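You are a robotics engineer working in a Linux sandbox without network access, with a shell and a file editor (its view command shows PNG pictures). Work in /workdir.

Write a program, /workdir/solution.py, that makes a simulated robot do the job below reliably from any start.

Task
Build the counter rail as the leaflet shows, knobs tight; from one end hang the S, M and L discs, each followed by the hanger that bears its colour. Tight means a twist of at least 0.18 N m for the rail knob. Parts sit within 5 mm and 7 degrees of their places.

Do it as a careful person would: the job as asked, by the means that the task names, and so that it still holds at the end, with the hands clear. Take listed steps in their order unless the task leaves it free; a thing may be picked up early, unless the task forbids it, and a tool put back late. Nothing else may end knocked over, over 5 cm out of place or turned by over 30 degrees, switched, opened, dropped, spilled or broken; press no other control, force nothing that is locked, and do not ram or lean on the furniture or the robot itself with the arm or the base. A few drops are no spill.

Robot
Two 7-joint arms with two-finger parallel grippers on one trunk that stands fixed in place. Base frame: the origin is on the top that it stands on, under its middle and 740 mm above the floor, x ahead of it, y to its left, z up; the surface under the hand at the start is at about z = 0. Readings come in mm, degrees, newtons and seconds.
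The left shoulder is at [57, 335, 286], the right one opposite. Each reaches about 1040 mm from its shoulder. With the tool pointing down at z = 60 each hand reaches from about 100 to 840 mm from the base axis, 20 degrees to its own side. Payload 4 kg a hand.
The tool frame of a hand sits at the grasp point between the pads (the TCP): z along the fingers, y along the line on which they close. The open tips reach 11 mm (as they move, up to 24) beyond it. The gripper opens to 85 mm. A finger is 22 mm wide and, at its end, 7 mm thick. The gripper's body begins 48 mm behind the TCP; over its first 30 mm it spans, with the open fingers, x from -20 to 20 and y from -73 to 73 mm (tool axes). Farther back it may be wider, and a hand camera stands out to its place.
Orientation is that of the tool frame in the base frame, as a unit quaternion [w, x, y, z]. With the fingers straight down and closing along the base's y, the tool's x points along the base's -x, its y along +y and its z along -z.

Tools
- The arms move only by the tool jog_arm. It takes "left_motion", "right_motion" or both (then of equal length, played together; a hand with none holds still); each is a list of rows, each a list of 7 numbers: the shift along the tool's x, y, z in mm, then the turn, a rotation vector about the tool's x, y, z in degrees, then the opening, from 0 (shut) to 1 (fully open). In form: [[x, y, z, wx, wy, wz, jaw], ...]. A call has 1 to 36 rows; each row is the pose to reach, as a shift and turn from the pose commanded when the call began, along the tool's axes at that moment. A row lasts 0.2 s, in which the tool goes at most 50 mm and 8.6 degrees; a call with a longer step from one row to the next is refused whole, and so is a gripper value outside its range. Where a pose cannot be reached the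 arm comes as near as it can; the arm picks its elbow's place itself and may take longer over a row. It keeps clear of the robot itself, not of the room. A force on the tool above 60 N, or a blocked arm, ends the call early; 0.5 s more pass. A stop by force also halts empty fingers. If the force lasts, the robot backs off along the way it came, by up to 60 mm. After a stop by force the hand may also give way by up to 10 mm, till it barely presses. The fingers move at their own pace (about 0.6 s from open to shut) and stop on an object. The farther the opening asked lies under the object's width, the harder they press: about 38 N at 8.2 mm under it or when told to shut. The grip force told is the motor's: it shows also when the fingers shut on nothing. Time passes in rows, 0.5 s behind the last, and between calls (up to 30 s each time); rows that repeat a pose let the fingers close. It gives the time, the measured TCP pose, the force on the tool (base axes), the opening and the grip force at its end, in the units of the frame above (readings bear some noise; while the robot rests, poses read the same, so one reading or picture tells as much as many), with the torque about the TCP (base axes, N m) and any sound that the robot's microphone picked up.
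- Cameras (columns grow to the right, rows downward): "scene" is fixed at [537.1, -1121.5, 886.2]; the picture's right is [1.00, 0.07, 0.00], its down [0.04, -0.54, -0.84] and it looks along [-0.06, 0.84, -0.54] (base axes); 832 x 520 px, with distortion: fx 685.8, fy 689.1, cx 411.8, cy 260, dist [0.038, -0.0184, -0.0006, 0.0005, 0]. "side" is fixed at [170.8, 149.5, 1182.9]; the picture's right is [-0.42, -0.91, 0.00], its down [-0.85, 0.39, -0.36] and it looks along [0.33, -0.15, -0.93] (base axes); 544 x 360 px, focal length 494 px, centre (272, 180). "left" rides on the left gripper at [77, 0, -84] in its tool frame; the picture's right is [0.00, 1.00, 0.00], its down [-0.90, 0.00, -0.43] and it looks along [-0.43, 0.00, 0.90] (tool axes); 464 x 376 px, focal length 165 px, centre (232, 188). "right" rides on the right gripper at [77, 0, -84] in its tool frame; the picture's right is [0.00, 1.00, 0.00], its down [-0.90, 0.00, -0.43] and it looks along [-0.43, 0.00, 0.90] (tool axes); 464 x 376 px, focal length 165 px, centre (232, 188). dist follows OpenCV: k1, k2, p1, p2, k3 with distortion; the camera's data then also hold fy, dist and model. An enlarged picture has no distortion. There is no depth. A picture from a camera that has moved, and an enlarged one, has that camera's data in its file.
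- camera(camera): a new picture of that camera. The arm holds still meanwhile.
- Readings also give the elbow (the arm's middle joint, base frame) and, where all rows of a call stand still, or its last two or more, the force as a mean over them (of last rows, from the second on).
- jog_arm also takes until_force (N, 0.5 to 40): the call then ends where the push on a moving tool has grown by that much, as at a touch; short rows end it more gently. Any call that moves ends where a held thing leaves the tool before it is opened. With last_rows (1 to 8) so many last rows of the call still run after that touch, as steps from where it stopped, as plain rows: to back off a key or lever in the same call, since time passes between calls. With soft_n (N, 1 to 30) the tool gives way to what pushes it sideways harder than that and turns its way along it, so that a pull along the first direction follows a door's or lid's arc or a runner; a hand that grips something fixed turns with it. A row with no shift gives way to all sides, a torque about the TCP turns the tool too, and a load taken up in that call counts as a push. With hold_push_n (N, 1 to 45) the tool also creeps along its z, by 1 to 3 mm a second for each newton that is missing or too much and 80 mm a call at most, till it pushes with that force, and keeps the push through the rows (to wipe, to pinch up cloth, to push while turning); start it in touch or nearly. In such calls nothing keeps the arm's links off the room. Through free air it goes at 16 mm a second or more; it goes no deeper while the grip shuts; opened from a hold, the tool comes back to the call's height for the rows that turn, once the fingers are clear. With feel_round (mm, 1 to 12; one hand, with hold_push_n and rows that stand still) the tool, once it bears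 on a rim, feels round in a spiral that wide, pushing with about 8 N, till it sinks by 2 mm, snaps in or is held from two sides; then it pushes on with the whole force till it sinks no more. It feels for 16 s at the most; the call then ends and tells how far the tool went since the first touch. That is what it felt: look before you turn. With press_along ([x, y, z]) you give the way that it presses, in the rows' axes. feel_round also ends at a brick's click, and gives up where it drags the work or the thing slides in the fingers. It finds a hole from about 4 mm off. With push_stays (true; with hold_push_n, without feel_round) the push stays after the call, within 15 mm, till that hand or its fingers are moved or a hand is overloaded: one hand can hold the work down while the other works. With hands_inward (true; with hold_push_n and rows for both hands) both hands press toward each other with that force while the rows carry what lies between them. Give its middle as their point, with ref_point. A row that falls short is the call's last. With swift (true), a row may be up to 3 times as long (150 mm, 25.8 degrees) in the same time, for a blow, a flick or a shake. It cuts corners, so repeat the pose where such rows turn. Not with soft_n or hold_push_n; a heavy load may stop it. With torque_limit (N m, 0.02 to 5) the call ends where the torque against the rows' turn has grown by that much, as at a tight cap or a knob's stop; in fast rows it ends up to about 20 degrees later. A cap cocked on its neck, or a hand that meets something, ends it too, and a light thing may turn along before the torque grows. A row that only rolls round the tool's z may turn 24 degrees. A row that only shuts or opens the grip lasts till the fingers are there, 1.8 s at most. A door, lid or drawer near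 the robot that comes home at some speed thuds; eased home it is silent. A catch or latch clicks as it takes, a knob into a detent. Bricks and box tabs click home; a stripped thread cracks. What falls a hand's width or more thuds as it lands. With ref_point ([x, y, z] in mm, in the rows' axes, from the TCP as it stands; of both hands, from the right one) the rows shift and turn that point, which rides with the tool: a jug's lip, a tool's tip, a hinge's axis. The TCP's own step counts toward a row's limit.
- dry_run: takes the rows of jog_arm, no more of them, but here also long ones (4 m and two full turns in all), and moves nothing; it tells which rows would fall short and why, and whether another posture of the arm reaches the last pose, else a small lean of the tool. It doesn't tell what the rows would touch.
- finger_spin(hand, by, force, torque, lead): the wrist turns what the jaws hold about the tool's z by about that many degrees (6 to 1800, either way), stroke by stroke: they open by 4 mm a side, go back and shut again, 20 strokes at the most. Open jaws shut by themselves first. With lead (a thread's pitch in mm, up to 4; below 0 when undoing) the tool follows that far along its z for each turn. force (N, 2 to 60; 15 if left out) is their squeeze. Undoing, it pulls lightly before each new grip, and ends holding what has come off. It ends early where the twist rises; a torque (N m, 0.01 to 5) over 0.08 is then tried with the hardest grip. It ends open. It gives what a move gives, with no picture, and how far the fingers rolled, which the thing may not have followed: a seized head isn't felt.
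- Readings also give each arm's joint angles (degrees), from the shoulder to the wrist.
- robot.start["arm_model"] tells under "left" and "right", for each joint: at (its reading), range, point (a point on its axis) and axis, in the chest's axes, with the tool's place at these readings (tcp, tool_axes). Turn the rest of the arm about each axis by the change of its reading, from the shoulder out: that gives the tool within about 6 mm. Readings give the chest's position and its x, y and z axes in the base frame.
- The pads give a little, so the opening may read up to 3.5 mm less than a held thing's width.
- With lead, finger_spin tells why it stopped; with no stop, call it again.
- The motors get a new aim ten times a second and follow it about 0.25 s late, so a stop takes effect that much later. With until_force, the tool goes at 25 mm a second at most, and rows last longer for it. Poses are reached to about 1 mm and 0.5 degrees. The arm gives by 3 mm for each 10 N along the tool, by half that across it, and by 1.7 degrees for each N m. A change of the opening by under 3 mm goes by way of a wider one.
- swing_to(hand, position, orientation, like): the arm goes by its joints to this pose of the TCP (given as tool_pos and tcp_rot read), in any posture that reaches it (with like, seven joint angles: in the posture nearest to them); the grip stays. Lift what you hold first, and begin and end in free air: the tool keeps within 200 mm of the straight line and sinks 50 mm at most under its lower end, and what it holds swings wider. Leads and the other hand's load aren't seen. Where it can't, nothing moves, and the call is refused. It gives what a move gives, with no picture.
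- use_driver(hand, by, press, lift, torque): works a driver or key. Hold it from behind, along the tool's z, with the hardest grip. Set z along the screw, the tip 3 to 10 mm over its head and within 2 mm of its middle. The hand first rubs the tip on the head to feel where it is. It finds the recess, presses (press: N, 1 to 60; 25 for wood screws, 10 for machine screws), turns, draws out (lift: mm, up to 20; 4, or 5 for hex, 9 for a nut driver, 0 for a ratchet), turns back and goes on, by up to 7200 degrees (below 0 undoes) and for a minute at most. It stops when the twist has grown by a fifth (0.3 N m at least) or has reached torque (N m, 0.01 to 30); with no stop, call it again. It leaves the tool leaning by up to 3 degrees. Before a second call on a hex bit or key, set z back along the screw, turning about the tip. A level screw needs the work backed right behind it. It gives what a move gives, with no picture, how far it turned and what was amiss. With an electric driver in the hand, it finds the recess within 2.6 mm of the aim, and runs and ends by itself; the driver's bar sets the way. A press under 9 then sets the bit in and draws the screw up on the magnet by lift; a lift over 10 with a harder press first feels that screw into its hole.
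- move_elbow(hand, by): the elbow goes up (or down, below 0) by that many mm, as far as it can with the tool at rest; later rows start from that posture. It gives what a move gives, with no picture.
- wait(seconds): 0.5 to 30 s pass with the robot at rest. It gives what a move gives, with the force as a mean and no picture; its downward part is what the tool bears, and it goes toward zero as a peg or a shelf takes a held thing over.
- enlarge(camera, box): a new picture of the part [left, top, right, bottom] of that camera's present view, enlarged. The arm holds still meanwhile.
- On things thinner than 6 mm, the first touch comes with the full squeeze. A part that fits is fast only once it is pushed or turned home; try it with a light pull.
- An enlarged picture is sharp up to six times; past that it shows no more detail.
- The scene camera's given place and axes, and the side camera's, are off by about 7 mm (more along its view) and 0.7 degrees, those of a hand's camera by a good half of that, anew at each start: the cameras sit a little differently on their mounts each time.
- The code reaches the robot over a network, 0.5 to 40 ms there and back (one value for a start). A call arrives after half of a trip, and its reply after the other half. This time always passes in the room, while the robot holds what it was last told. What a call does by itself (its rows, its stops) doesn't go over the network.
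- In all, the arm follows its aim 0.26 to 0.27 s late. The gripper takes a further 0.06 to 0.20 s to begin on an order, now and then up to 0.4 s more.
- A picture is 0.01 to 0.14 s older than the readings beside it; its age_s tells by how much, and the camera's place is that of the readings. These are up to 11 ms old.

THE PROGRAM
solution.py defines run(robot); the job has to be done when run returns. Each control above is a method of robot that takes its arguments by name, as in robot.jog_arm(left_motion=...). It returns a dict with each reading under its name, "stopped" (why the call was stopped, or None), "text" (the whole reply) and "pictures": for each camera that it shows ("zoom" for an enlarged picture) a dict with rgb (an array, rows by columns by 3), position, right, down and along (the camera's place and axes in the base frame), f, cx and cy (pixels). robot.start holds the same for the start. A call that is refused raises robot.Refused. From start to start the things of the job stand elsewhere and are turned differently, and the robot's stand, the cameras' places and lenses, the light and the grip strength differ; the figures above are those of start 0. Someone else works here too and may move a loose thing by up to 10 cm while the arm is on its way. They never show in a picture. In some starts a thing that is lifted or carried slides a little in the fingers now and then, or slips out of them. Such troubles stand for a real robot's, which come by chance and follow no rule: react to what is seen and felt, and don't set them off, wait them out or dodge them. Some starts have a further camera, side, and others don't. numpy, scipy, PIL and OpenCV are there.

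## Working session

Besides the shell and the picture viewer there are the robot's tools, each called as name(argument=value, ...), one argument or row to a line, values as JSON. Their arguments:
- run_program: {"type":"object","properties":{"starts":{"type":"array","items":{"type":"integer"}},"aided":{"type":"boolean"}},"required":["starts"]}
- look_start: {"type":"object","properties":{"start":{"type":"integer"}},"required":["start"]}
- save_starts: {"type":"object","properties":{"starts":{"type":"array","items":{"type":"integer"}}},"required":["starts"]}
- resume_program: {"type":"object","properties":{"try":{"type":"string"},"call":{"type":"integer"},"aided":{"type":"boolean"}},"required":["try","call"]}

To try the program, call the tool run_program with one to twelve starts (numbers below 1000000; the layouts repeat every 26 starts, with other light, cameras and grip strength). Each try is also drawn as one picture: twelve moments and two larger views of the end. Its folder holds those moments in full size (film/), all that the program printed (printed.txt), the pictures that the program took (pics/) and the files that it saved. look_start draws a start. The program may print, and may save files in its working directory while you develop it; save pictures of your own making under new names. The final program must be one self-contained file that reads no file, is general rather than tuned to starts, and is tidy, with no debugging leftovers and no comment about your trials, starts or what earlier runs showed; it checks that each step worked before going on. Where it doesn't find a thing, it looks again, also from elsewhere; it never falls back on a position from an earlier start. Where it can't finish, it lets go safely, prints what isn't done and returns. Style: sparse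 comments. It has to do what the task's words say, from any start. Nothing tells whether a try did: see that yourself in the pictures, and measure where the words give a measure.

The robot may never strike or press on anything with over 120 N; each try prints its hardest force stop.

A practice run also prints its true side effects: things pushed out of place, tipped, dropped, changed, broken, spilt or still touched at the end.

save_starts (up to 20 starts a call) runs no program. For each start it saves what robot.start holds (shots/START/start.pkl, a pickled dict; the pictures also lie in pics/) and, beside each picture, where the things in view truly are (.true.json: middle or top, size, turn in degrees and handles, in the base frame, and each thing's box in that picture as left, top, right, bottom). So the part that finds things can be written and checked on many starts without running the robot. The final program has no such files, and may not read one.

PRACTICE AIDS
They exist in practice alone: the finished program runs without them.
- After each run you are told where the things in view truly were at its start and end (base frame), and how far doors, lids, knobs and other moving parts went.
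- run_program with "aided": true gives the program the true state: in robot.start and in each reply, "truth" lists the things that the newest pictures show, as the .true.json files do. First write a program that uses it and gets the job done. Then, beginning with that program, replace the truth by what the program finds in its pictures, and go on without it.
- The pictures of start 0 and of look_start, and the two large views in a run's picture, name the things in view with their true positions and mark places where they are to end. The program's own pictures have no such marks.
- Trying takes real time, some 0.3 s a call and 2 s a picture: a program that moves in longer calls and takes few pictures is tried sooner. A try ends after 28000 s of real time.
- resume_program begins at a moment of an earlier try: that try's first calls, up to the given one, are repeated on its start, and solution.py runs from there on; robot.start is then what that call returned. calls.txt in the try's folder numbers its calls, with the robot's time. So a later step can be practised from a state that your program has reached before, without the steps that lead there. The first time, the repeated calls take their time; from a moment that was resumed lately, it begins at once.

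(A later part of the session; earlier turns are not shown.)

```bash
cd /workdir; cat src/c_hand.py src/d_parts.py
```

```text
# Hands

CAMERA = shift(77, 0, -84) @ turn(y=-25.5) @ turn(z=90)
FOCAL, UPPER_ARM, FOREARM, WRIST, REACH = 165.3, 420, 314, 309.5, 708
ROWS = 21


class Hand:
    def __init__(self, robot, name, readings):
        self.robot, self.name, self.readings = robot, name, readings
        self.side = 1 if name == 'left' else -1
        self.shoulder = np.array(readings['chest position']) + [60, 330 * self.side, 0]
        self.aim, self.jaw, self.posture = self.pose(), 85.0, self.read('joint angles')
        self.mount, self.other, self.holds, self.stalls = np.eye(4), None, None, 0
        grey_palm = readings['pictures'][name]['rgb'][325:372, 195:270].mean((0, 1))
        self.balance = grey_palm.mean() / grey_palm

    def read(self, what):
        return np.array(self.readings[f'{self.name}_{what}'], float)

    def pose(self):
        T = shift(*self.read('tool_pos'))
        T[:3, :3] = Rotation.from_quat(np.roll(self.read('tcp_rot'), -1)).as_matrix()
        return T

    def call(self, control, **arguments):
        try:
            reply = getattr(self.robot, control)(**arguments)
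        except self.robot.Refused as refusal:
            raise Trouble(f'{control} was refused: {refusal}')
        self.readings.update(reply)
        return reply

    def bearing(self, T):
        x, y, _ = T[:3, 3] - self.shoulder
        return np.degrees(np.arctan2(y, x))

    def forearm(self, T):
        """The places of the elbow, if it is up, and of the wrist."""
        wrist = apply(T, [0, 0, -WRIST])
        length, way = norm(wrist - self.shoulder), unit(wrist - self.shoulder)
        along = (length ** 2 + UPPER_ARM ** 2 - FOREARM ** 2) / (2 * length)
        return self.shoulder + along * way + np.sqrt(max(UPPER_ARM ** 2 - along ** 2, 0)) * unit(UP - way * way[2]), wrist

    def wrist_angles(self, T):
        """The twist of the forearm, the bend of the wrist and the roll of the hand."""
        elbow, wrist = self.forearm(T)
        x, y, z = unit(wrist - elbow) @ T[:3, :3]
        twist = angle(np.cross(UP, wrist - self.shoulder), np.cross(wrist - elbow, T[:3, 2]))
        return twist, np.degrees(np.arccos(z)), np.degrees(np.arctan2(y, x))

    def overbent(self, T):
        return max(abs(self.wrist_angles(T)[1] - 66) - 51, 0)

    def strain(self, T):
        """How awkward the pose is; infinite where it is out of reach."""
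        if not 250 < norm(apply(T, [0, 0, -WRIST]) - self.shoulder) < REACH + 0.1 or norm((self.drawn_in(T) - T)[:3, 3]) > 5:
            return np.inf
        twist, bend, roll = np.abs(self.wrist_angles(T))
        if twist > 125 or not 15 < bend < 117 or roll > 168:
            return np.inf
        return 0.05 * roll + max(roll - 130, 0) + max(bend - 100, 32 - bend, 0) + max(twist - 80, 0) / 2

    def drawn_in(self, T):
        """T, moved level until it is in reach, with the elbow ahead of the shoulder, and clear of the other shoulder."""
        arm, off = apply(T, [0, 0, -WRIST]) - self.shoulder, apply(T, [0, 0, -60]) - self.other.shoulder
        least, most = np.sqrt(np.maximum([FOREARM ** 2 - (UPPER_ARM - arm[2]) ** 2, REACH ** 2 - arm[2] ** 2], 0))
        excess = norm(arm[:2]) - min(max(norm(arm[:2]), least + 40), most)
        lack = np.interp(off[2], [-80, -45, 0], [124, 131, 136]) - norm(off[:2])
        return shift(*unit(off[:2]) * max(lack, 0) - unit(arm[:2]) * excess) @ T

    def path(self, start, goal, speed, spin, unwind=False):
        """Poses 0.2 s apart, kept within reach. With `unwind` the hand rolls the way round that the wrist has room for."""
        goal = self.drawn_in(goal)
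        yaw0, yaw1 = heading(start @ turn(y=180)), heading(goal @ turn(y=180))
        yaw = wrap(yaw1 - yaw0)
        if unwind:
            yaws = yaw + np.array([0, -360, 360])
            roll = -self.side * self.read('joint angles')[6] if start is self.aim else self.wrist_angles(start)[2]
            rolls = roll + yaws - wrap(self.bearing(goal) - self.bearing(start))
            rolls += wrap(self.wrist_angles(goal)[2] - rolls)
            yaw = yaws[np.argmin(abs(yaws) + 100 * np.maximum(abs(rolls) - 176, 0))]
        way = goal[:3, 3] - start[:3, 3]

        def leaning(along):
            """The hand's lean either turns along with its yaw, or keeps its direction."""
            def yawed(T, by):
                return turn(z=by) @ T if along else T @ turn(z=-by)
            lean = between(yawed(start, -yaw0), yawed(goal, -yaw1))[3:]
            rows = int(np.ceil(5 * max(norm(way) / speed, (norm(lean) + abs(yaw)) / spin, 0.1)))
            return [self.drawn_in(placed(yawed(turn(*lean * t) @ yawed(start, -yaw0), yaw0 + yaw * t), start[:3, 3] + way * t))
                    for t in np.arange(1, rows + 1) / rows]

        poses = leaning(True) if abs(yaw) < 20 else min(map(leaning, (True, False)), key=lambda poses: max(map(self.overbent, poses[::3])))
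        steps = [(A, between(A, B)) for A, B in zip([self.aim if start is self.aim else poses[0]] + poses, poses)]
        return [nudged(A, step * t) for A, step in steps for t in np.linspace(0, 1, 2 + int(norm(step[:3]) / 42))[1:]]

    def play(self, poses, **options):
        """Runs through the poses; tells whether a touch ended that early."""
        while poses:
            part, poses = poses[:ROWS], poses[ROWS:]
            rows = [[*between(np.eye(4), inv(self.aim) @ T).tolist(), self.jaw / 85] for T in part]
            reply = self.call('jog_arm', **{f'{self.name}_motion': rows}, **options)
            start, self.aim, now = self.aim, part[-1], self.pose()
            touched = 'as much as was asked' in (reply['stopped'] or '')
            short = 'out of reach' in reply['text'] and norm(between(self.aim, now)) > 2
            if touched:
                line = [nudged(A, between(A, B) * t) for A, B in zip([start] + part, part) for t in np.linspace(0, 1, 9)]
                self.aim = min(line, key=lambda T: norm(between(T, now) * [1, 1, 1, 2, 2, 2]))
            elif short or reply['stopped'] or 'hold_push_n' in options:
                self.aim = now
            if self.holds and abs(self.width() - self.holds) > 0.3 * self.holds + 0.8:
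                raise Trouble('the part slipped in the fingers')
            self.stalls += short
            if short or (reply['stopped'] and not touched):
                raise Trouble(reply['stopped'] or next(line for line in reply['text'].splitlines() if 'out of reach' in line))
            if touched:
                return True
        return False

    def move(self, goal, speed=60, spin=38, **options):
        return self.play(self.path(self.aim, goal, speed, spin), **options)

    def way(self, start, goal):
        """The poses of a move through free air."""
        return self.path(start, goal, 110 if self.holds else 180, 38, True)

    def glide(self, poses, **options):
        """Like play, in free air: the elbow is put up again whenever it has sunk."""
        for first in range(0, len(poses), ROWS):
            if self.play(poses[first:first + ROWS], **options):
                return True
            if self.read('elbow')[2] < self.forearm(self.aim)[0][2] - 30:
                self.call('move_elbow', hand=self.name, by=400)
        return False

    def travel(self, goal):
        self.glide(self.way(self.aim, goal))

    def tangled(self):
        turning, lifting, _, _, twist, bend, _ = self.read('joint angles')
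        return self.stalls > 2 or lifting < 0 or bend < 0 or abs(turning) > 150 or abs(twist) > 150

    def points(self, T):
        """Points on the hand and the arm."""
        elbow, wrist = self.forearm(T)
        arm = dense([(self.shoulder + elbow) / 2, elbow, wrist], 30)[:, None] + 26 * grid((-1, 1), (-1, 1), (-1, 1))
        return np.vstack([apply(T, hand_points(round(self.holds or self.jaw))), *arm])

    def touch(self, goal, force, speed=12):
        return self.move(goal, speed, 10, until_force=force)

    def rest(self):
        self.play([self.aim] * 2)

    def swing(self, goal, like=None):
        """Goes by the joints. Going to the aim itself undoes the drift that stops leave between it and the robot's."""
        like = self.read('joint angles') if like is None else like
        quaternion = np.roll(Rotation.from_matrix(goal[:3, :3]).as_quat(), 1)
        self.call('swing_to', hand=self.name, position=goal[:3, 3].tolist(), orientation=quaternion.tolist(), like=like.tolist())
        self.aim = goal

    def open(self, width):
        self.holds, self.jaw = None, min(width, 85)
        self.play([self.aim] * 4)

    def grip(self, width):
        self.jaw = 0.0
        self.play([self.aim] * 5)
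        if abs(self.width() - width) > 0.12 * width + 1:
            raise Trouble(f'the fingers closed to {self.width()} mm, not to {width}')
        self.holds = width

    def width(self):
        return float(self.read('gripper_width'))

    def faces(self, point):
        x, y, z = apply(inv(self.pose() @ CAMERA), point)
        return abs(x) < 1.45 * z and abs(y) < 1.15 * z

    def look(self, point=None, size=None):
        """A picture, enlarged to show `size` mm round the point if that is given."""
        if point is None:
            picture = self.call('camera', camera=self.name)['pictures'][self.name]
        else:
            x, y, z = apply(inv(self.pose() @ CAMERA @ self.mount), point)
            z = max(z, 20)
            half = np.clip(FOCAL * size / z / 2, 31.4, 187) * np.array([464 / 376, 1])
            middle = np.clip(np.array([232, 188]) + FOCAL * np.array([x, y]) / z, half, [464, 376] - half)
            picture = self.call('enlarge', camera=self.name, box=[*(middle - half).tolist(), *(middle + half).tolist()])['pictures']['zoom']
        return View(picture, (self, self.other), self)


# Parts

@dataclasses.dataclass(eq=False)
class Grasp:
    tool: np.ndarray
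    width: float
    gap: float
    cost: float = 0


def pinches(frame, width, room, depths, leans=(0,), cost=0):
    """Grasps that close along the frame's y and come in along its z, leaned about y. The tips pass its origin by one of
    the `depths`, the first for choice."""
    return [Grasp(frame @ turn(y=lean) @ turn(z=flip) @ shift(z=depth - fingertips(width)), width, min(width + room, 85),
                  cost + abs(lean) + 3 * (depths[0] - depth))
            for depth in depths for lean in leans for flip in (0, 180)]


def corner_pinches(frame, width, room, depths, leans, cost=0):
    """Like pinches, for a flat thing: the lowest corner of the leaning pads passes the origin by one of the `depths`."""
    return [grasp for depth in depths for lean in leans
            for grasp in pinches(frame @ shift(-2 * np.sign(lean), 0, depth) @ turn(y=lean) @ shift(11 * np.sign(lean)), width, room, [0],
                                 cost=cost + abs(lean) + 3 * (depths[0] - depth))]


def agree(first, second):
    """Whether two hands can come to and leave one part with these grasps."""
    if angle(first.tool[:3, 2], second.tool[:3, 2]) < 55:
        return False
    for mover, holder in ((first, second), (second, first)):
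        points = apply(inv(mover.tool) @ holder.tool, hand_points(round(holder.width)))
        if any(inside(gripper(mover.gap), points + back * UP, 9) for back in (0, 20, 45)):
            return False
    return True


class Part:
    """`grasps` serve for mounting, `spare` only for picking up and handing over. Heights are above the table: `stowed`
    in the kit, `seated` on the rail. `turns` are the yaws that look alike. `sure` is the support that proves a pose."""
    turns, swings, holder, sure = (0, 180), (-16, -7, 7, 16), np.zeros((0, 3)), 0.33

    def __init__(self, name, station):
        self.name, self.station = name, station
        self.pose = self.hand = self.held = self.grasp = None
        self.failed = []
        self.grasps, self.spare = ([dataclasses.replace(grasp, tool=turn(z=yaw) @ grasp.tool) for grasp in grasps for yaw in self.turns]
                                   for grasps in (self.grasps, self.spare))

    def approach(self):
        """The way to the seat, as poses relative to it."""
        return [shift(z=self.entry)]

    def admits(self, grasp):
        points = apply(inv(grasp.tool), self.shape.points)
        return not any(inside(gripper(grasp.gap), points + back * UP, 0) for back in (0, 20, 45))


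class Upright(Part):
    shape, turns, sure = UPRIGHT, (0, 90, 180, 270), 0.5
    stowed, seated, lift, entry, push, play = 191, 195, 40, 38, 10, 3
    holder = block((-18, -18, -180), (18, 18, -155))
    grasps = (pinches(shift(z=-15) @ down(0), 16, 26, [14.5]) + pinches(shift(z=-30) @ down(0), 16, 20, [8], (15, 30), 10)
              + sum((pinches(shift(z=z) @ down(0), 16, 20, (12, -1, -3), (45, 55), 10 + abs(z + 85) / 3) for z in (-85, -50)), []))
    spare = sum((corner_pinches(shift(z=z) @ turn(y=90), 16, 20, (12, 7, 4), range(-40, 41, 20), abs(z + 88)) for z in range(-13, -170, -25)), [])


class Bar(Part):
    shape, sure = BAR, 0.53
    stowed, seated, lift, entry, push, play = 29, 205, 36, 38, 4, 3
    holder = np.vstack([block((x - 7, -24, -18), (x + 7, 24, -4)) for x in (-97, 97)])
    grasps = sum((pinches(shift(x) @ down(0), 8, 26, (14, 9, 5), (0, -20, 20), abs(x)) for x in (0, -30, 30)), [])
    spare = sum((corner_pinches(shift(x) @ turn(x=roll), width, 20, (14, 9, 5), range(-40, 41, 20), abs(x))
                 for x in (0, -30, 30, -55, 55) for roll, width in ((0, 8), (90, 20), (180, 8))), [])


class Knob(Part):
    shape, turns, swings, sure = KNOB, range(0, 360, 20), (), 0.4
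    stowed, seated, lift, entry, push, play = 25, 229, 30, 19, 4, 8.5
    grasps = pinches(down(0), 27.6, 20, [9])
    spare = sum((pinches(turn(y=lean) @ down(roll), 27.6, 20, [8 if lean < 30 else 3], cost=lean ** 2 / 100 + 4 * abs(roll))
                 for lean in range(8, 180, 8) for roll in (0, -45, 45, 90)), [])


class Disc(Part):
    stowed, seated, lift, entry, push, play = 48, 202, 50, 60, 4, 8
    holder = block((-10, -26, -37), (10, 26, -15))
    grasps = sum((pinches(turn(x=a) @ shift(z=23) @ down(90), 4, 17, (13.5, 2), cost=a) for a in (0, 6, 12, 20, 30, 40, 55)), [])
    spare = (sum((pinches(turn(x=a) @ shift(z=23) @ down(90), 4, 17, (13.5, 2)) for a in range(70, 146, 15)), [])
             + sum((corner_pinches(turn(x=a) @ turn(y=90), 76, 9, (6, 2.2, 1.2, 0.2), range(-42, 43, 14), 20 + abs(a) / 3) for a in range(-60, 61, 15)), []))

    def __init__(self, colour):
        super().__init__(f'{colour} disc', None)
        self.colour, self.shape = colour, disc_shape(colour)


class Hanger(Part):
    turns, sure = (0,), 0.47
    stowed, seated, lift, entry, push, play = 138.5, 191.5, 70, 13.5, 3, 3
    holder = np.vstack([block((-11, y - 8, -127), (11, y + 8, -75)) for y in (-80, 80)])
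    grasps = sum((pinches(shift(0, 24.6, 7) @ turn(x=-26) @ down(90), 6, 22, [13.5], [lean], 3 * abs(lean)) for lean in (0, -7, 7)), [])

    def __init__(self, colour, span, station):
        self.shape = hanger_shape(colour, span)
        self.spare = sum((corner_pinches(shift(z=-51) @ turn(z=yaw) @ turn(y=90), 14, 18, (10, 6, 4), range(-36, 37, 18)) for yaw in (0, 90, 180, 270)), [])
        outline = np.array([(0, y, z) for y, z in hanger_outline(span)])
        bottom = [outline[[4, 5]], outline[4] * [[1, 1, 1], [1, 0.6, 1]], outline[4] * [[1, -1, 1], [1, 1, 1]]]
        for a, b in (outline[[0, 1]], outline[[1, 2]], *bottom):
            wire_frame = shift(*(a + b) / 2) @ aligned([0, 1, 0], b - a) @ turn(z=90)
            for side, roll in itertools.product((0, 180), range(0, 360, 30)):
                self.spare += corner_pinches(turn(z=side) @ wire_frame @ turn(x=roll), 6, 16, (10, 2.8, 1.3), range(-36, 37, 18), 10 + abs(a + b)[1] / 4)
        super().__init__(f'{colour} hanger', station)

    def approach(self):
        """The hanger's arm dives under the bar, then the hook swings over it."""
        way = ((45, 208, 0), (90, 203, 20), (92, 170, 35), (52, 126, 38), (19, 82, 35), (3.8, 54.5, 30), (-0.5, 32.3, 25), (1, 17.5, 12), (1, self.entry, 0))
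        return [shift(0, y, z) @ turn(x=tilt) for y, z, tilt in way]


LETTERS = {'S': [(6.5, 28), (0, 31), (-7.5, 26), (-4, 22.5), (4, 21), (7.5, 17), (0, 12), (-7.5, 15)],
           'M': [(-8, 12), (-8, 31), (0, 18.5), (8, 31), (8, 12)], 'L': [(-6.5, 31), (-6.5, 12.3), (8, 12.3)]}


def letter_merits(disc, views):
    """For each letter, how much its strokes stand out from the disc's colour."""
    merits = dict.fromkeys(LETTERS, 0)
    for view in views:
        eye = unit(apply(inv(disc.pose), view.frame()[:3, 3]))
        for letter, strokes in LETTERS.items():
            points = [apply(disc.pose, np.c_[np.full(len(p), 2), p] * [np.sign(eye[0]), np.sign(eye[0]), 1])
                      for p in (grid(range(-12, 13, 2), range(12, 34, 2)), dense(strokes, 1))]
            if view.sees(points[0]).all():
                face, stroke = (sample(view.ink(disc.colour), view.project(p[None])).mean() for p in points)
                merits[letter] += abs(eye[0]) * face * (face - stroke)
    return merits


def tilted_knob(pose, views):
    """The knob's pose and support. Its underside is where a dark hole shows in an even, paler ring; where none does,
    it stands upright unless its outline speaks for a tilt."""
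    ways = unit(np.random.default_rng(0).normal(size=(5000, 3)))
    across, middles, merits = unit(np.cross(ways, UP)), pose[:3, 3] + 13.8 * ways, np.zeros(len(ways))
    circles = arc(1, 0, 315, 8) @ np.stack([across, np.cross(ways, across)], 1)
    for view in views:
        hole, ring = (sample(np.log(view.rgb().sum(2)), view.project(middles[:, None] + radius * circles)) for radius in (1.5, 5.8))
        facing = ramp(ways @ unit(view.frame()[:3, 3] - pose[:3, 3]), 0.1, 0.3) * view.sees(middles)
        merits += facing * np.clip(ring.min(1) - hole.max(1) - np.ptp(ring, axis=1) / 2, 0, 0.3)

    def best(undersides, tilt):
        return fit(KNOB, [placed(aligned(-UP, way), pose[:3, 3]) for way in undersides], views, (3, 3, 3, tilt, tilt, tilt))

    if merits.max() > 0.1:
        return best([ways[merits > 0.7 * merits.max()].mean(0)], 2)
    upright, tilted = best([-UP], 2), best(ways[ways[:, 2] < 0.4][:30], 15)
    return tilted if tilted[1] > upright[1] + 0.06 else upright


# Room

BOARD, FOOT_TOP = 11, 41
FOOT_BLOCK = block((-220, -55, FOOT_TOP - 14), (220, 55, FOOT_TOP), 14)
LEAFLET = np.array([(x, 140 + z / 2, z) for x, z in grid(range(-290, 291, 20), range(0, 271, 15))])


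class Room:
    """What a hand, its arm and its load have to keep clear of."""

    def __init__(self, hand, foot, points):
        self.hand, self.to_foot, self.points, self.tree = hand, inv(foot), points, cKDTree(points)

    def ground(self, points):
        x, y, _ = apply(self.to_foot, points).T
        return np.where((abs(x) < 220) & (abs(y) < 55), FOOT_TOP, BOARD * ((abs(x) < 420) & (abs(y + 20) < 160))) - self.to_foot[2, 3]

    def on_table(self, points):
        x, y, _ = apply(self.to_foot, points).T
        return abs(x).max() < 560 and y.min() > -205

    def near(self, points, margin):
        return margin > 0 and np.isfinite(self.tree.query(points, distance_upper_bound=margin)[0]).any()

    def free(self, tool, jaw, margin, load=np.zeros((0, 3))):
        boxes = gripper(jaw)
        outline, (elbow, wrist) = apply(tool, np.vstack([corners(boxes), load])), self.hand.forearm(tool)
        off_table = abs(apply(self.to_foot, np.vstack([outline, wrist]))[:, 0]).max() > 630
        at_trunk = any(norm(point[:2]) < 130 and point[2] < 480 for point in np.linspace(tool[:3, 3], wrist, 5))
        return not (off_table or at_trunk or (outline[:, 2] - self.ground(outline)).min() < margin or self.near(apply(tool, load), margin)
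                    or inside(boxes, apply(inv(tool), self.points), margin) or self.near(dense([self.hand.shoulder, elbow, wrist], 40), 55))
```

```bash
cd /workdir; cat src/e_job.py
```

```text
# Finding things

POSTS = {'left': shift(220, 190, 345) @ down(210), 'right': shift(-330, -340, 400) @ turn(z=25) @ turn(y=-60) @ down(180)}
RIGHT_STANDS = [shift(-200, -60, 320) @ down(60), shift(-200, -40, 320) @ turn(x=-20) @ down(170), shift(-160, -60, 320) @ down(260)]
LEFT_STANDS = [shift(330, 210, 345) @ turn(x=-15) @ down(130), shift(360, 60, 345) @ down(90), shift(150, 70, 330) @ turn(y=-28) @ down(90),
               shift(200, -30, 345) @ down(90), shift(20, -110, 320) @ turn(x=-10) @ down(90), shift(-180, -30, 345) @ down(90),
               shift(-360, 40, 345) @ down(90), shift(-200, 130, 345) @ turn(y=25) @ down(90), shift(-100, 0, 320) @ turn(y=-22) @ down(20),
               shift(0, 80, 345) @ down(90), shift(60, 0, 320) @ turn(x=-22) @ down(190)]
INKS = ('blue', 'green', 'red', 'yellow', 'dark', 'metal', 'plumb')
HOVER, DOUBT = 70, 0.28


class Job:
    def __init__(self, robot):
        self.readings = dict(robot.start)
        self.hands = self.left, self.right = [Hand(robot, name, self.readings) for name in ('left', 'right')]
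        self.left.other, self.right.other = self.right, self.left
        self.uprights, self.knobs = ([kind(f'{side} {kind.__name__.lower()}', x) for side, x in zip(('first', 'second'), SOCKETS)] for kind in (Upright, Knob))
        self.bar, self.discs, self.hangers = Bar('bar', 0), [Disc(colour) for colour in ('yellow', 'green', 'red')], []
        self.foot, self.fixtures, self.background, self.tight = None, None, None, set()

    @property
    def parts(self):
        return [*self.uprights, self.bar, *self.knobs, *self.discs, *self.hangers]

    def lost(self):
        return [part for part in self.parts if part.pose is None]

    def load(self, hand):
        return next((part for part in self.parts if part.hand is hand), None)

    def find_foot(self):
        """Finds the foot and calibrates the hand cameras on it; gives the views of the kit taken on the way."""
        owners = {hand.name: hand for hand in self.hands}
        views = [View(picture, self.hands, owners.get(name)) for name, picture in self.readings['pictures'].items()]
        for hand in self.hands:
            hand.travel(at_height(hand.aim, 345))
        for attempt in range(3):
            foot = Survey(views, shift(550) @ turn(z=90), ['wood']).search(FOOT, 0)[0][0]
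            foot = foot @ turn(z=180 * (foot[:2, 1] @ foot[:2, 3] > 0))
            sockets, kit = [], []
            for hand, stand in [(self.right, T) for T in RIGHT_STANDS + [POSTS['right']]] + [(self.left, T) for T in LEFT_STANDS]:
                hand.travel(foot @ shift(y=-15 * attempt) @ stand)
                hand.rest()
                kit += self.overview(hand)
                if -350 < stand[0, 3] < 300:
                    sockets += [hand.look(apply(foot, point), size + 30 * attempt) for point, size in FOOT.close_ups]
            try:
                self.foot = calibrate(self.hands, foot, sockets)
                return kit
            except Trouble:
                views += kit
                self.left.travel(foot @ LEFT_STANDS[0])
        raise Trouble('the foot was not found')

    def find_kit(self):
        views = self.find_foot()
        self.fixtures = apply(self.foot, np.vstack([FOOT_BLOCK, LEAFLET]))
        survey = Survey(views, self.foot, INKS)
        survey.keep_to_board()
        self.seek(survey, trusting=True)
        for _ in range(4):
            if self.lost():
                self.resurvey()
        if self.lost():
            raise Trouble(f'the {self.lost()[0].name} was not found')
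        views += [self.right.look(disc.pose[:3, 3], 125) for disc in self.discs]
        merits = {disc: letter_merits(disc, views) for disc in self.discs}
        self.discs = max(itertools.permutations(self.discs), key=lambda discs: sum(merits[disc][letter] for disc, letter in zip(discs, 'SML')))
        note('letters', None, str([(disc.colour, [round(float(m), 2) for m in merits[disc].values()]) for disc in self.discs]))
        for disc, span, x, next_x in zip(self.discs, (107, 122, 137), NOTCHES[::2], NOTCHES[1::2]):
            disc.station = x
            self.hangers.append(Hanger(disc.colour, span, next_x))
        self.seek(survey, trusting=True)
        self.fixtures = np.vstack([self.fixtures] + [apply(part.pose, part.holder) for part in self.parts if part.pose is not None])
        self.background, survey.views = survey, None

    def overview(self, hand):
        return [hand.look(), hand.look(apply(hand.pose(), [0, 0, 320]), 520)]

    def resurvey(self, stands=LEFT_STANDS):
        """Looks over the table again, and seeks each part that is not where it was."""
        self.park(self.right)
        views = self.overview(self.right)
        for stand in stands:
            self.go(self.left, self.foot @ stand)
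            self.left.rest()
            views += self.overview(self.left)
        for part in self.parts:
            fast = self.in_place(part) and (part in self.uprights or self.tight and part in (self.bar, *self.knobs))
            if part.pose is not None and not fast:
                pose, score = fit(part.shape, [part.pose], views[1::2], (2, 2, 2, 2, 2, 2))
                note('still', part, pose, score)
                if score < part.sure or norm(pose[:3, 3] - part.pose[:3, 3]) > 3:
                    self.inspect(part, part.pose)
        if self.lost() and stands is LEFT_STANDS:
            survey = Survey(views, self.foot, INKS)
            if self.background:
                survey.discount(self.background)
            self.seek(survey)

    def plausible(self, part, pose):
        """Whether the part could rest so: on something, and not in it."""
        room, points = self.room(self.left, part, alone=True), apply(pose, part.shape.points)
        heights = points[:, 2] - room.ground(points)
        others = [apply(other.pose, other.shape.points) for other in self.parts if other is not part and other.pose is not None]
        sunk = (heights < -8) | (cKDTree(np.vstack(others + [np.zeros(3)])).query(points)[0] < 5)
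        return sunk.mean() < 0.3 and (heights.min() < 20 or room.near(points, 20))

    def guesses(self, survey, part, height=None):
        """The likeliest poses of the part in the survey, as (merit, support, pose)."""
        views, spread = survey.views[1::2], (6, 6, 6, 6, 6, 10) if height is None else (6, 6, 2, 2, 2, 10)
        twins = part.shape.twins[0] if isinstance(part, (Upright, Hanger)) else [np.eye(4)]
        trials = [(*fit(part.shape, [pose @ twin for twin in twins], views, spread), merit) for pose, merit in survey.search(part.shape, height)]
        trials = sorted((trial for trial in trials if self.plausible(part, trial[0])), key=lambda trial: -trial[1] ** 2 * trial[2])[:3]
        trials = [(*settle(part.shape, pose, views, spread), merit) for pose, score, merit in trials if score > 0.6 * trials[0][1]]
        return [(merit * score ** 2, score, pose) for pose, score, merit in trials]

    def seek(self, survey, trusting=False):
        """Finds the lost parts. With `trusting`, a clear match of a part that stands as in the kit needs no closer look."""
        survey.erase(FOOT, self.foot)
        for part in self.parts:
            if part.pose is not None:
                survey.erase(part.shape, part.pose)
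        standing = {}
        for part in self.lost():
            standing[part] = self.guesses(survey, part, part.stowed)
            _, score, pose = max(standing[part], key=lambda guess: guess[0], default=(0, 0, None))
            note('seek', part, pose, score)
            if trusting and score > part.sure:
                part.pose = pose
                survey.erase(part.shape, pose)
        for part in self.lost():
            tried, guesses = [], [guess for guess in standing[part] if self.plausible(part, guess[2])] + self.guesses(survey, part)
            if part.station is not None:
                pose, score = fit(part.shape, [self.foot @ shift(part.station, 0, part.seated)], survey.views[1::2], (2, 2, 4, 4, 4, 4))
                guesses += [(1, score, pose)] * int(score > part.sure and self.plausible(part, pose))
            for _, score, pose in sorted(guesses, key=lambda guess: -guess[0])[:4]:
                note('guess', part, pose, score)
                points = apply(pose, part.shape.points)
                if all(tree.query(points)[0].mean() > 5 for tree in tried) and self.inspect(part, pose):
                    survey.erase(part.shape, part.pose)
                    break
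                tried.append(cKDTree(points))
            else:
                part.sure = max(part.sure - 0.04, DOUBT)
        for pair in (self.uprights, self.knobs):
            if not any(part.pose is None or self.in_place(part) for part in pair):
                pair[0].pose, pair[1].pose = sorted((part.pose for part in pair), key=lambda T: (inv(self.foot) @ T)[0, 3])

    def vantage(self, hand, part, azimuth):
        """A free pose from which the hand's camera sees the part from about that side."""
        point, options = apply(part.pose, part.shape.points.mean(0)), []
        room, around = self.room(hand), self.room(hand, part)
        lowest = 260 if self.lost() or not self.hangers else 0
        for distance, slant, aside in itertools.product((230, 320, 420), (50, 35, 20), (0, -30, 30)):
            side = turn(z=azimuth + aside)
            way = (side @ turn(y=slant))[:3, 2]
            hidden = around.near(point + np.outer(range(25, distance, 6), way), 8)
            for lean, yaw in itertools.product((0, 20, 40), range(0, 360, 45)):
                tool = side @ turn(y=lean) @ down(yaw)
                tool = placed(tool, point + distance * way - apply(tool, CAMERA[:3, 3]))
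                x, y, z = apply(inv(tool @ CAMERA), point)
                if abs(x) < 0.7 * z and -0.7 * z < y < 0.1 * z and tool[2, 3] > lowest:
                    options.append((distance / 5 - slant + abs(aside) / 2 + lean / 3 + 100 * hidden + hand.strain(tool), tool))
        for cost, tool in sorted(options, key=lambda option: option[0]):
            if cost < np.inf and all(room.free(shift(z=up) @ tool, 85, 25) for up in (0, 70, 140)):
                return tool
        raise Trouble('there is no view from that side')

    def inspect(self, part, guess):
        """Looks at a likely place from several sides; sets the part's pose, and tells whether it is there."""
        part.pose, views, sides = guess, [], [0, 90, 180, 270]
        for hand in self.hands:
            for side in list(sides) if len(sides) > 1 else ():
                with contextlib.suppress(Trouble):
                    self.untangle(hand)
                    self.park(hand.other)
                    self.go(hand, self.vantage(hand, part, side))
                    hand.rest()
                    views += self.close_views(part, [hand])
                    sides.remove(side)
        pose, score = settle(part.shape, guess, views, (5, 5, 5, 4, 4, 4), part.shape.twins) if views else (None, 0)
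        for _ in range(2 * (part in self.knobs and score > 0)):
            pose, score = tilted_knob(pose, views)
        note('inspect', part, pose, score, views)
        if score < part.sure or not self.plausible(part, pose):
            part.pose = None
            return False
        part.pose, part.sure = pose, min(part.sure, max(score - 0.15, DOUBT))
        return True

    def close_views(self, part, hands=None):
        spots = [(apply(part.pose, point), size) for point, size in part.shape.close_ups]
        return [hand.look(point, size) for hand in hands or self.hands for point, size in spots if hand.faces(point)]

    def spot(self, part, spread=(4, 4, 1.5, 3, 3, 5), hands=None, count=5, axes=np.eye(4)):
        """Measures a part that is at rest; gives how far it is from where it was thought to be."""
        views = self.close_views(part, hands)
        pose, score = fit(part.shape, scattered(part.pose, spread, count, axes), views, spread, axes) if views else (None, 0)
        note('spot', part, pose, score, views)
        if score < part.sure - 0.1 * bool(hands):
            part.pose = None
            raise Trouble(f'the {part.name} is not where it was')
        moved, part.pose = norm(pose[:3, 3] - part.pose[:3, 3]), pose
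        return moved

    def feel(self, part):
        """Measures how the part sits in the fingers, where it may have slid or swung."""
        hand = part.hand
        hand.rest()
        tool, spread = hand.pose(), (4, 0.7, 4, 0.7, 5 if part.swings else 0.1, 1)
        part.pose = tool @ part.held
        views = self.close_views(part)
        fall = tool[:3, 1] * tool[2, 1] - UP
        slides = [shift(*fall * by) @ part.pose for by in (0, 7, 14, 22, 30)]
        swings = [tool @ turn(y=swing) @ inv(tool) @ T for T in slides[:2] for swing in part.swings]
        pose, score = fit(part.shape, slides + swings, views, spread, tool)
        if score < part.sure + 0.1:
            swings = [tool @ turn(y=swing) @ inv(tool) @ T for T in slides for swing in range(-96, 97, 8) if part.swings]
            pose, score = fit(part.shape, scattered(pose, (9, 1, 9, 3, spread[4], 3), 20, tool) + swings, views, spread, tool)
        note('feel', part, pose, score, views, float(hand.read('force')[2]), hand.width())
        if score < part.sure - 0.05:
            self.put_down(part)
            part.pose = None
            raise Trouble(f'the {part.name} is not seen in the hand')
        part.pose, part.held, hand.holds = pose, inv(tool) @ pose, hand.width()

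    # Moving about

    def room(self, hand, without=None, alone=False):
        """With `alone` the other hand is taken to be parked."""
        points = [apply(part.pose, part.shape.points) for part in self.parts if part is not without and part.pose is not None]
        other = hand.other.points(self.post(hand.other) if alone else hand.other.aim)
        return Room(hand, self.foot, np.vstack([self.fixtures, other, *points]))

    def post(self, hand):
        return hand.drawn_in(self.foot @ POSTS[hand.name])

    def go(self, hand, goal, jaw=None):
        """Takes the hand to the goal: out, across and in. A load stays low for as long as there is room."""
        part = self.load(hand)
        room, load = self.room(hand, part), apply(part.held, part.shape.points[::2]) if part else np.zeros((0, 3))
        width = hand.holds or max(hand.jaw, jaw or 0)

        def clear(route, margin, sag=0):
            poses = [T for start, end in zip(route, route[1:]) for T in hand.path(start, end, 60 if margin < 10 else 100, 50, True)]
            return all(room.free(shift(z=-drop) @ T, width, margin, load) for T in poses for drop in {0, sag})

        def way_out(T):
            steps = [(*step, up) for radius in (90, 200) for up in (0, 40) for step in arc(radius, -90, 225, 8)]
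            asides = [T, T @ shift(z=-110)] + [shift(*self.foot[:3, :3] @ step) @ T for step in steps]
            return next((aside for margin in (3, -3) for aside in asides if aside is T or hand.strain(aside) < np.inf
< truncated lines 256-369 >
...f else None
                if gap and suits(grasp):
                    return hand, grasp, gap
        return None, None, None

    def drags(self, part):
        """(hand, tool pose, step) for each way to drag the part over free ground under the shut fingertips."""
        points = apply(part.pose, part.shape.points)
        reach = norm((points - points.mean(0))[:, :2], axis=1)
        tops = [points[norm((points - points[k])[:, :2], axis=1) < 12] for k in np.argsort(reach)[:len(points) // 2:len(points) // 12]]
        tips = [np.r_[top[top[:, 2] > top[:, 2].max() - 1.5, :2].mean(0), top[:, 2].max() + fingertips(0)] for top in tops]
        for distance, hand in itertools.product((18, 35, 70, 120), self.hands):
            room = self.room(hand, part, alone=True)
            for step in np.c_[arc(distance, 0, 315, 8), np.zeros(8)] @ self.foot[:3, :3].T:
                sweep = np.vstack([points + step * t for t in np.linspace(0, 1, 2 + distance // 8)[1:]])
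                if room.near(sweep, 2.5) or (room.ground(sweep) > np.maximum(sweep[:, 2] + 3, 0)).any() or not room.on_table(sweep):
                    continue
                for tip, yaw in itertools.product(tips, range(0, 360, 15)):
                    tools = [shift(*tip + step * t) @ down(yaw) for t in np.linspace(0, 1, 5)]
                    if all(hand.strain(T) < 30 and room.free(T, 0, 0.5) for T in tools):
                        yield hand, tools[0], step
                        break

    def drag(self, part):
        """Drags a part that no grasp fits to where one does."""
        pose = part.pose
        for hand, tool, step in self.drags(part):
            part.pose = shift(*step) @ pose
            better, part.pose = self.choose(part)[0], pose
            if better:
                note('drag', part, hand.name, tool, step)
                self.park(hand.other)
                self.go(hand, shift(z=HOVER) @ tool)
                hand.open(0)
                hand.swing(hand.aim)
                hand.touch(shift(z=-4) @ tool, 3, speed=20)
                hand.move(shift(*step) @ hand.aim, speed=40, hold_push_n=6)
                hand.move(shift(z=HOVER) @ hand.aim)
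                hand.open(30)
                return self.inspect(part, shift(*step) @ pose)
        raise Trouble(f'the {part.name} cannot be reached')

    def pick(self, part):
        """Takes the part from where it lies, or from the other hand; tells whether there was a grasp for that."""
        giver = part.hand
        for _ in range(5):
            hand, grasp, gap = self.choose(part)
            if hand is None:
                return False
            note('choose', part, hand.name, part.pose @ grasp.tool, grasp.width, grasp.cost)
            part.failed.append(part.pose @ grasp.tool)
            if not giver:
                self.park(hand.other)
            self.go(hand, part.pose @ grasp.tool @ shift(z=-HOVER), gap)
            hand.rest()
            if self.spot(part, (4, 4, 4 if giver else 1.5, 3, 3, 5)) < 5:
                tool = hand.drawn_in(part.pose @ grasp.tool)
                hand.swing(hand.drawn_in(tool @ shift(z=-HOVER)))
                if hand.touch(tool, 8, speed=25):
                    if norm(hand.aim[:3, 3] - tool[:3, 3]) > 4:
                        raise Trouble('the fingers met something')
                    hand.move(hand.aim @ shift(z=-1))
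                if self.spot(part, (1.5, 1.5, 0.3, 0.5, 0.5, 1), self.hands if giver else [hand], 2, hand.aim) < 2.5:
                    break
                hand.move(hand.aim @ shift(z=-HOVER))
            part.failed.pop()
        else:
            raise Trouble(f'the {part.name} does not keep still')
        pose, part.pose = part.pose, None
        hand.grip(grasp.width)
        part.pose, part.hand, part.grasp, part.held = pose, hand, grasp, inv(hand.pose()) @ pose
        part.held[1, 3] = inv(grasp.tool)[1, 3]
        part.failed.pop()
        if giver:
            self.withdraw(giver, 12)
            self.park(giver)
        elif not self.on_stud(part):
            self.lift(part)
        return True

    def lift(self, part):
        hand, pose = part.hand, part.pose
        others = cKDTree(np.vstack([apply(other.pose, other.shape.points) for other in self.parts if other is not part]))
        rising = np.vstack([apply(shift(z=up) @ pose, part.shape.points) for up in np.arange(18, part.lift, 4)])
        lift = part.lift if others.query(rising, distance_upper_bound=3)[0].min() > 3 else 13
        if hand.touch(shift(z=lift) @ hand.aim, 12, speed=25):
            raise Trouble(f'the {part.name} is caught')

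    def withdraw(self, hand, room):
        hand.open(hand.width() + room)
        hand.move(hand.aim @ shift(z=-HOVER))
        hand.rest()

    def release(self, part, room=14):
        hand, part.hand = part.hand, None
        part.pose = hand.pose() @ part.held
        self.withdraw(hand, room)

    def meeting(self, part, grasp):
        """The pose of the part, over the rail, that suits both the hand that holds it and the one that is to take it."""
        giver = part.hand
        tools = {giver: inv(part.held), giver.other: grasp.tool}
        facing = aligned(tools[self.right][:3, 2] - tools[self.left][:3, 2], [0, 1, 0]) @ shift(*-tools[giver][:3, 3])
        options = []
        for x, z, yaw, roll, pitch in itertools.product((0, -80), (340, 400, 450), (0, -30, 30), (0, -25, 25), range(0, 360, 30)):
            pose = shift(self.foot[0, 3] + x, 0, z) @ turn(z=yaw) @ turn(x=roll) @ turn(y=pitch) @ facing
            leans = np.array([angle((pose @ tool)[:3, 2], -UP) for tool in tools.values()])
            if leans.max() < 100:
                strain = sum(hand.strain(pose @ tool @ shift(z=-back)) for hand, tool in tools.items() for back in (0, HOVER))
                options.append((strain + z / 10 + (leans ** 2).sum() / 400, pose))
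        rooms, load = {hand: self.room(hand, part, alone=True) for hand in self.hands}, apply(part.held, part.shape.points)
        return next((pose for cost, pose in sorted(options, key=lambda option: option[0]) if cost < np.inf
                     and all(rooms[hand].free(pose @ tool, 85, 40, load[:None if hand is giver else 0]) for hand, tool in tools.items())), None)

    def offer(self, part):
        """Holds the part out so that the other hand can take it by a better grasp; tells whether there is one."""
        giver = part.hand
        self.park(giver.other)
        own = Grasp(inv(part.held), giver.holds, giver.holds + 18)
        for _, grasps, suits in self.wishes(part):
            for grasp in sorted(grasps, key=lambda grasp: grasp.cost):
                pose = self.meeting(part, grasp) if agree(own, grasp) and part.admits(grasp) and suits(grasp) else None
                if pose is not None:
                    note('offer', part, giver.name, pose @ own.tool, pose @ grasp.tool)
                    self.go(giver, pose @ own.tool)
                    self.feel(part)
                    return True
        return False

    def put_down(self, part):
        """Sets the part on a free place of the board within easy reach; a knob as nearly upright as the hand can lean."""
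        hand, room = part.hand, self.room(part.hand, part)
        load = apply(part.held, part.shape.points)
        wanted = placed(aligned(part.pose[:3, 2], UP) @ hand.aim if part in self.knobs else hand.aim, [0, 0, 0])
        axis, lean = unit(np.cross(wanted[:3, 2], -UP)), angle(wanted[:3, 2], -UP)
        spots = sorted(apply(self.foot, grid(range(-360, 361, 30), (-120, -100, -20, 100), [BOARD])), key=lambda spot: norm(spot - part.pose[:3, 3]))
        spots = [spot for spot in spots if not room.near(spot, 45) and self.left.strain(placed(down(self.left.bearing(shift(*spot)) + 180), spot + 120 * UP)) < np.inf]

        def fits(hand, tool):
            return all(room.free(T, part.grasp.gap, 3) and hand.strain(T) < 40 for T in (tool, tool @ shift(z=-HOVER)))

        for picky, most, spot, yaw in itertools.product((True, False), (68, 58, 48, 30, 0), spots, sorted(range(-150, 181, 30), key=abs)):
            level = turn(z=yaw) @ turn(*axis * max(lean - most, 0)) @ wanted
            points = apply(level, load)
            tool = shift(*spot - [*points[:, :2].mean(0), points[:, 2].min()]) @ level
            again = shift(*spot + 14 * UP) @ turn(z=yaw + 180) @ turn(*axis * (lean - 45)) @ wanted @ shift(z=-20)
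            if fits(hand, shift(z=4) @ tool) and (lean < most + 10 or not picky or any(fits(self.left, again @ turn(z=flip)) for flip in (0, 180))):
                if all(room.free(shift(z=up) @ tool, hand.holds, 3, load) for up in (4, 40, 100, 160)):
                    note('put', part, tool @ part.held, lean, most)
                    self.go(hand, shift(z=30) @ tool)
                    hand.touch(shift(z=-6) @ tool, 3, speed=20)
                    self.release(part, 20)
                    if part in self.knobs and lean > 30:
                        self.inspect(part, part.pose)
                    return
        raise Trouble('there is no free place')

    # Mounting

    def lower(self, part, seat):
        """Lowers the part into its seat by feel, and tries a little to the side where it sticks."""
        hand, rng = self.left, np.random.default_rng(1)
        for attempt, aside in enumerate([(0, 0)] * 2 + [*arc(1.5, 0, 300, 6), *arc(2.8, 30, 330, 6)]):
            twist = rng.choice([-0.3, 0, 0.3]) * (attempt > 1)
            target = seat @ shift(*aside) @ turn(z=twist) @ inv(part.held)
            hand.move(at_height(target, hand.aim[2, 3]))
            hand.touch(shift(z=-5) @ target, part.push)
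            gap = hand.pose()[2, 3] - target[2, 3]
            note('lower', part, hand.pose() @ part.held, attempt, gap)
            if gap < part.play:
                return
            hand.move(shift(z=7) @ hand.aim, speed=25)
            hand.swing(hand.aim)
            if attempt % 4 == 0:
                self.feel(part)
        if part in self.knobs:
            self.put_down(part)
            part.pose = None
        raise Trouble(f'the {part.name} does not go in')

    def tighten(self, knob):
        hand = self.left
        for _ in range(2):
            hand.play([hand.aim @ knob.held @ turn(z=-10 * k) @ inv(knob.held) for k in range(1, 16)], hold_push_n=4)
        knob.held = inv(hand.pose()) @ placed(hand.pose() @ knob.held, [*self.seat(knob)[:2, 3], (hand.pose() @ knob.held)[2, 3]])
        for _ in range(6):
            reply = hand.call('finger_spin', hand=hand.name, by=1800, lead=1.0, force=20, torque=0.28)
            hand.aim, hand.holds, hand.jaw = hand.pose(), None, hand.width()
            note('spin', knob, hand.aim @ knob.held, reply['text'].splitlines()[-1][-110:])
            if 'rose to the torque asked for' in reply['text']:
                self.tight.add(knob)
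                break

    def mount(self, part, seat):
        hand = self.left
        if part in self.knobs:
            part.held = placed(turn(y=180), part.held[:3, 3])
            seat = placed(turn(z=hand.bearing(seat) - 25), seat[:3, 3])
        way = [seat @ T for T in part.approach()]
        gaps = [norm(between(inv(seat) @ T, inv(seat) @ part.pose)[1:]) for T in way]
        if part in self.hangers and min(gaps) < 40 and abs((inv(self.foot) @ part.pose)[0, 3]) < SOCKETS[1]:
            way = way[np.argmin(gaps):]
        else:
            self.go(hand, way[0] @ inv(part.held))
        if len(way) > 5:
            self.feel(part)
        for pose in way[:-4]:
            hand.move(pose @ inv(part.held), speed=90, spin=20)
        hand.swing(hand.aim)
        self.feel(part)
        if part in self.knobs:
            part.held = placed(turn(y=180), part.held[:3, 3])
        for pose in way[-4:]:
            if hand.touch(pose @ inv(part.held), 5, speed=20):
                note('touched', part, hand.pose() @ part.held)
        self.lower(part, seat)
        self.finish(part)

    def finish(self, part):
        if part in self.knobs:
            self.tighten(part)
        self.release(part)
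        self.spot(part, (2, 2, 4, 3, 3, 4))

    def advance(self, part):
        """One step toward mounting the part, from whatever state it is in."""
        if not part.hand:
            if self.lost():
                return self.resurvey()
            if not self.pick(part):
                return self.drag(part)
        if self.on_stud(part) and part.hand is self.left and part.grasp in part.grasps:
            return self.finish(part)
        self.feel(part)
        if part.hand is self.left and part.grasp in part.grasps:
            seat = self.best_seat(part, part.held, self.room(self.left, part, alone=True), -4)
            if seat is not None:
                self.park(self.right)
                return self.mount(part, seat)
        if part in self.knobs or not (self.offer(part) and self.pick(part)):
            self.put_down(part)

    def recover(self):
        """Finds out which hand still holds its part, and opens the others a little."""
        for hand in self.hands:
            part = self.load(hand)
            if part and hand.jaw == 0 and hand.width() > 2:
                hand.holds = hand.width()
            else:
                if part:
                    part.hand = part.pose = None
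                if hand.jaw == 0:
                    hand.open(hand.width() + 16)
            self.untangle(hand)

    def build(self):
        self.find_kit()
        steps, checked = collections.Counter(), False
        while True:
            part = next((part for part in self.parts if not self.in_place(part)), None)
            if part is None and checked:
                return
            steps[part] += 1
            if steps[part] > 14:
                raise Trouble('it does not get any further')
            try:
                self.recover()
                if part is None:
                    self.resurvey(LEFT_STANDS[-3:])
                else:
                    self.advance(part)
                checked = part is None
            except Trouble as trouble:
                print(f'{part.name if part else "last look"}: {trouble}')

    def leave(self):
        """Sets down what a hand still holds, and takes the hands away."""
        if self.fixtures is None:
            return
        self.recover()
        for part in self.parts:
            if part.hand:
                part.pose = part.hand.pose() @ part.held
                self.put_down(part)
        for hand in self.hands:
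            self.park(hand)


def run(robot):
    job = Job(robot)
    for stage in (job.build, job.leave):
        try:
            stage()
        except Trouble as trouble:
            print(f'Stopped, as {trouble}.')
    undone = [part.name for part in job.parts if not job.in_place(part)] + ['hangers'] * (not job.hangers)
    print('Not done: ' + ', '.join(undone) if undone else 'The rail is built and hung.')
```

```bash
cd /workdir; sed -n 250,372p src/e_job.py
```

```text
            return all(room.free(shift(z=-drop) @ T, width, margin, load) for T in poses for drop in {0, sag})

        def way_out(T):
            steps = [(*step, up) for radius in (90, 200) for up in (0, 40) for step in arc(radius, -90, 225, 8)]
            asides = [T, T @ shift(z=-110)] + [shift(*self.foot[:3, :3] @ step) @ T for step in steps]
            return next((aside for margin in (3, -3) for aside in asides if aside is T or hand.strain(aside) < np.inf
                         if clear([T, aside, at_height(aside, max(aside[2, 3], 480))], margin)), T)

        def in_lane(T, y):
            return shift(*self.foot[:3, 1] * (y - (inv(self.foot) @ T)[1, 3])) @ T

        def crossings():
            for height in np.arange(first[2, 3], last[2, 3] - 60, 15) if part else ():
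                for y in (95, -105):
                    yield [at_height(first, height)] + [in_lane(T, y) for T in (at_height(first, height), at_height(last, height), last)]
            lowest = max(first[2, 3], last[2, 3])
            for height in np.arange(lowest, max(560, lowest + 50), 15):
                yield [at_height(first, height), at_height(last, height)]

        first, last = way_out(hand.aim), way_out(goal)
        across = next((route for margin in (22, 10) for route in crossings()
                       if clear(route, margin, 15 if part else 0) and clear([route[-1], last], margin / 2 - 14)), None)
        if across is None:
            raise Trouble('there is no clear way')
        for end in (first, *across, last, goal):
            if end is across[-1] and jaw:
                hand.jaw = jaw
            if norm(between(hand.aim, hand.drawn_in(end))) > 0.5:
                poses = hand.way(hand.aim, end)
                roomy = [room.free(T, width, 12, load) for T in [hand.aim] + poses]
                for fast, run in itertools.groupby(zip(poses, roomy, roomy[1:]), lambda step: step[1] and step[2]):
                    if hand.glide([T for T, _, _ in run], **{} if fast else {'until_force': 10}):
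                        raise Trouble('the hand met something on its way')
        hand.stalls = 0

    def park(self, hand):
        if norm(between(hand.aim, self.post(hand))) > 5:
            self.go(hand, self.post(hand))
            hand.rest()

    def untangle(self, hand):
        """Brings an arm whose joints have wound up back to its first posture."""
        if hand.tangled():
            with contextlib.suppress(Trouble):
                hand.touch(hand.aim @ shift(z=-HOVER), 10, speed=25)
                hand.touch(at_height(hand.aim, max(hand.aim[2, 3], 430)), 10, speed=25)
            hand.stalls = 0
            hand.swing(hand.drawn_in(at_height(self.post(hand), 430)), hand.posture)

    def seat(self, part):
        """Where the part belongs, given how the parts under it stand."""
        x, y, yaw = part.station, 0, 0
        tops = [(inv(self.foot) @ upright.pose)[:2, 3] for upright in self.uprights if upright.pose is not None]
        if part is self.bar:
            (x, y), yaw = np.mean(tops, 0), np.degrees(np.arctan2(*(tops[1] - tops[0])[::-1]))
        elif part in self.knobs:
            x, y = tops[self.knobs.index(part)]
        elif part not in self.uprights:
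            bar = inv(self.foot) @ self.bar.pose
            yaw = wrap(2 * heading(bar)) / 2
            x, y, _ = apply(placed(turn(z=yaw), bar[:3, 3]), [x, 0, 0])
        return self.foot @ shift(x, y, part.seated) @ turn(z=yaw)

    def in_place(self, part):
        if part.pose is None or part.hand or part.station is None:
            return False
        seat = self.foot @ shift(part.station, 0, part.seated)
        errors = [between(seat @ turn(z=yaw), part.pose) for yaw in part.turns]
        askew = min(norm(error[3:]) for error in errors)
        return norm(errors[0][:3]) < 4.2 and (part in self.tight if part in self.knobs else askew < 6)

    def on_stud(self, part):
        return part in self.knobs and norm(between(self.seat(part), part.pose)[:3] * [1, 1, 0.3]) < 4

    def best_seat(self, part, held, room, margin):
        """Of the seats that look alike, the one that suits the left arm best with the part held so; None if none does."""
        options = []
        for yaw in part.turns:
            seat = self.seat(part) @ turn(z=yaw)
            tools = [seat @ T @ inv(held) for T in (*part.approach(), shift(z=part.play))]
            options.append((max(map(self.left.strain, [*map(self.left.drawn_in, tools[:-6]), *tools[-6:]])), seat, tools))
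        return next((seat for strain, seat, tools in sorted(options, key=lambda option: option[0])
                     if strain < np.inf and all(room.free(tool, part.grasps[0].width + 10, margin) for tool in tools)), None)

    # Picking up and regrasping

    def wishes(self, part):
        """(hand, grasps, test of a grasp), those first that leave the fewest regrasps before the part can be mounted."""
        room, every = self.room(self.left, part, alone=True), part.grasps + part.spare

        @functools.cache
        def mountable(grasp):
            return self.best_seat(part, inv(grasp.tool), room, 1) is not None

        def passable(grasp):
            return part not in self.knobs and any(agree(grasp, last) and mountable(last) for last in part.grasps)

        wishes = [(self.left, part.grasps, mountable), (self.right, every, passable), (self.left, every, bool), (self.right, every, bool)]
        return [wish for wish in wishes if wish[0] is not part.hand]

    def opening(self, part, grasp, room):
        """How wide the fingers may be on their way to the grasp; None if they don't fit there."""
        tool = part.pose @ grasp.tool
        if part.hand and not agree(Grasp(inv(part.held), part.hand.holds, part.hand.holds + 12), grasp):
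            return None
        return next((gap for gap in (grasp.gap, grasp.width + 8) if room.free(tool, grasp.width + 1, -0.5)
                     and all(room.free(tool @ shift(z=-back), gap, min(back / 8 - 0.5, 3)) for back in (0, 20, 45, HOVER))), None)

    def choose(self, part):
        """The best (hand, grasp, opening) for taking the part."""
        for hand, grasps, suits in self.wishes(part):
            options, room = [], self.room(hand, alone=not part.hand)
            for grasp in grasps:
                tool = part.pose @ grasp.tool
                lean, failures = angle(tool[:3, 2], -UP), sum(norm(between(tool, other)) < 12 for other in part.failed)
                if lean < (105 if part.hand else 72) and failures < 2:
                    strain = max(hand.strain(tool), hand.strain(hand.drawn_in(tool @ shift(z=-HOVER))))
                    options.append((grasp.cost + strain + 30 * failures + lean ** 2 / (400 if part.hand else 100), grasp))
            for cost, grasp in sorted(options, key=lambda option: option[0]):
                gap = self.opening(part, grasp, room) if cost < np.inf else None
                if gap and suits(grasp):
                    return hand, grasp, gap
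        return None, None, None
```

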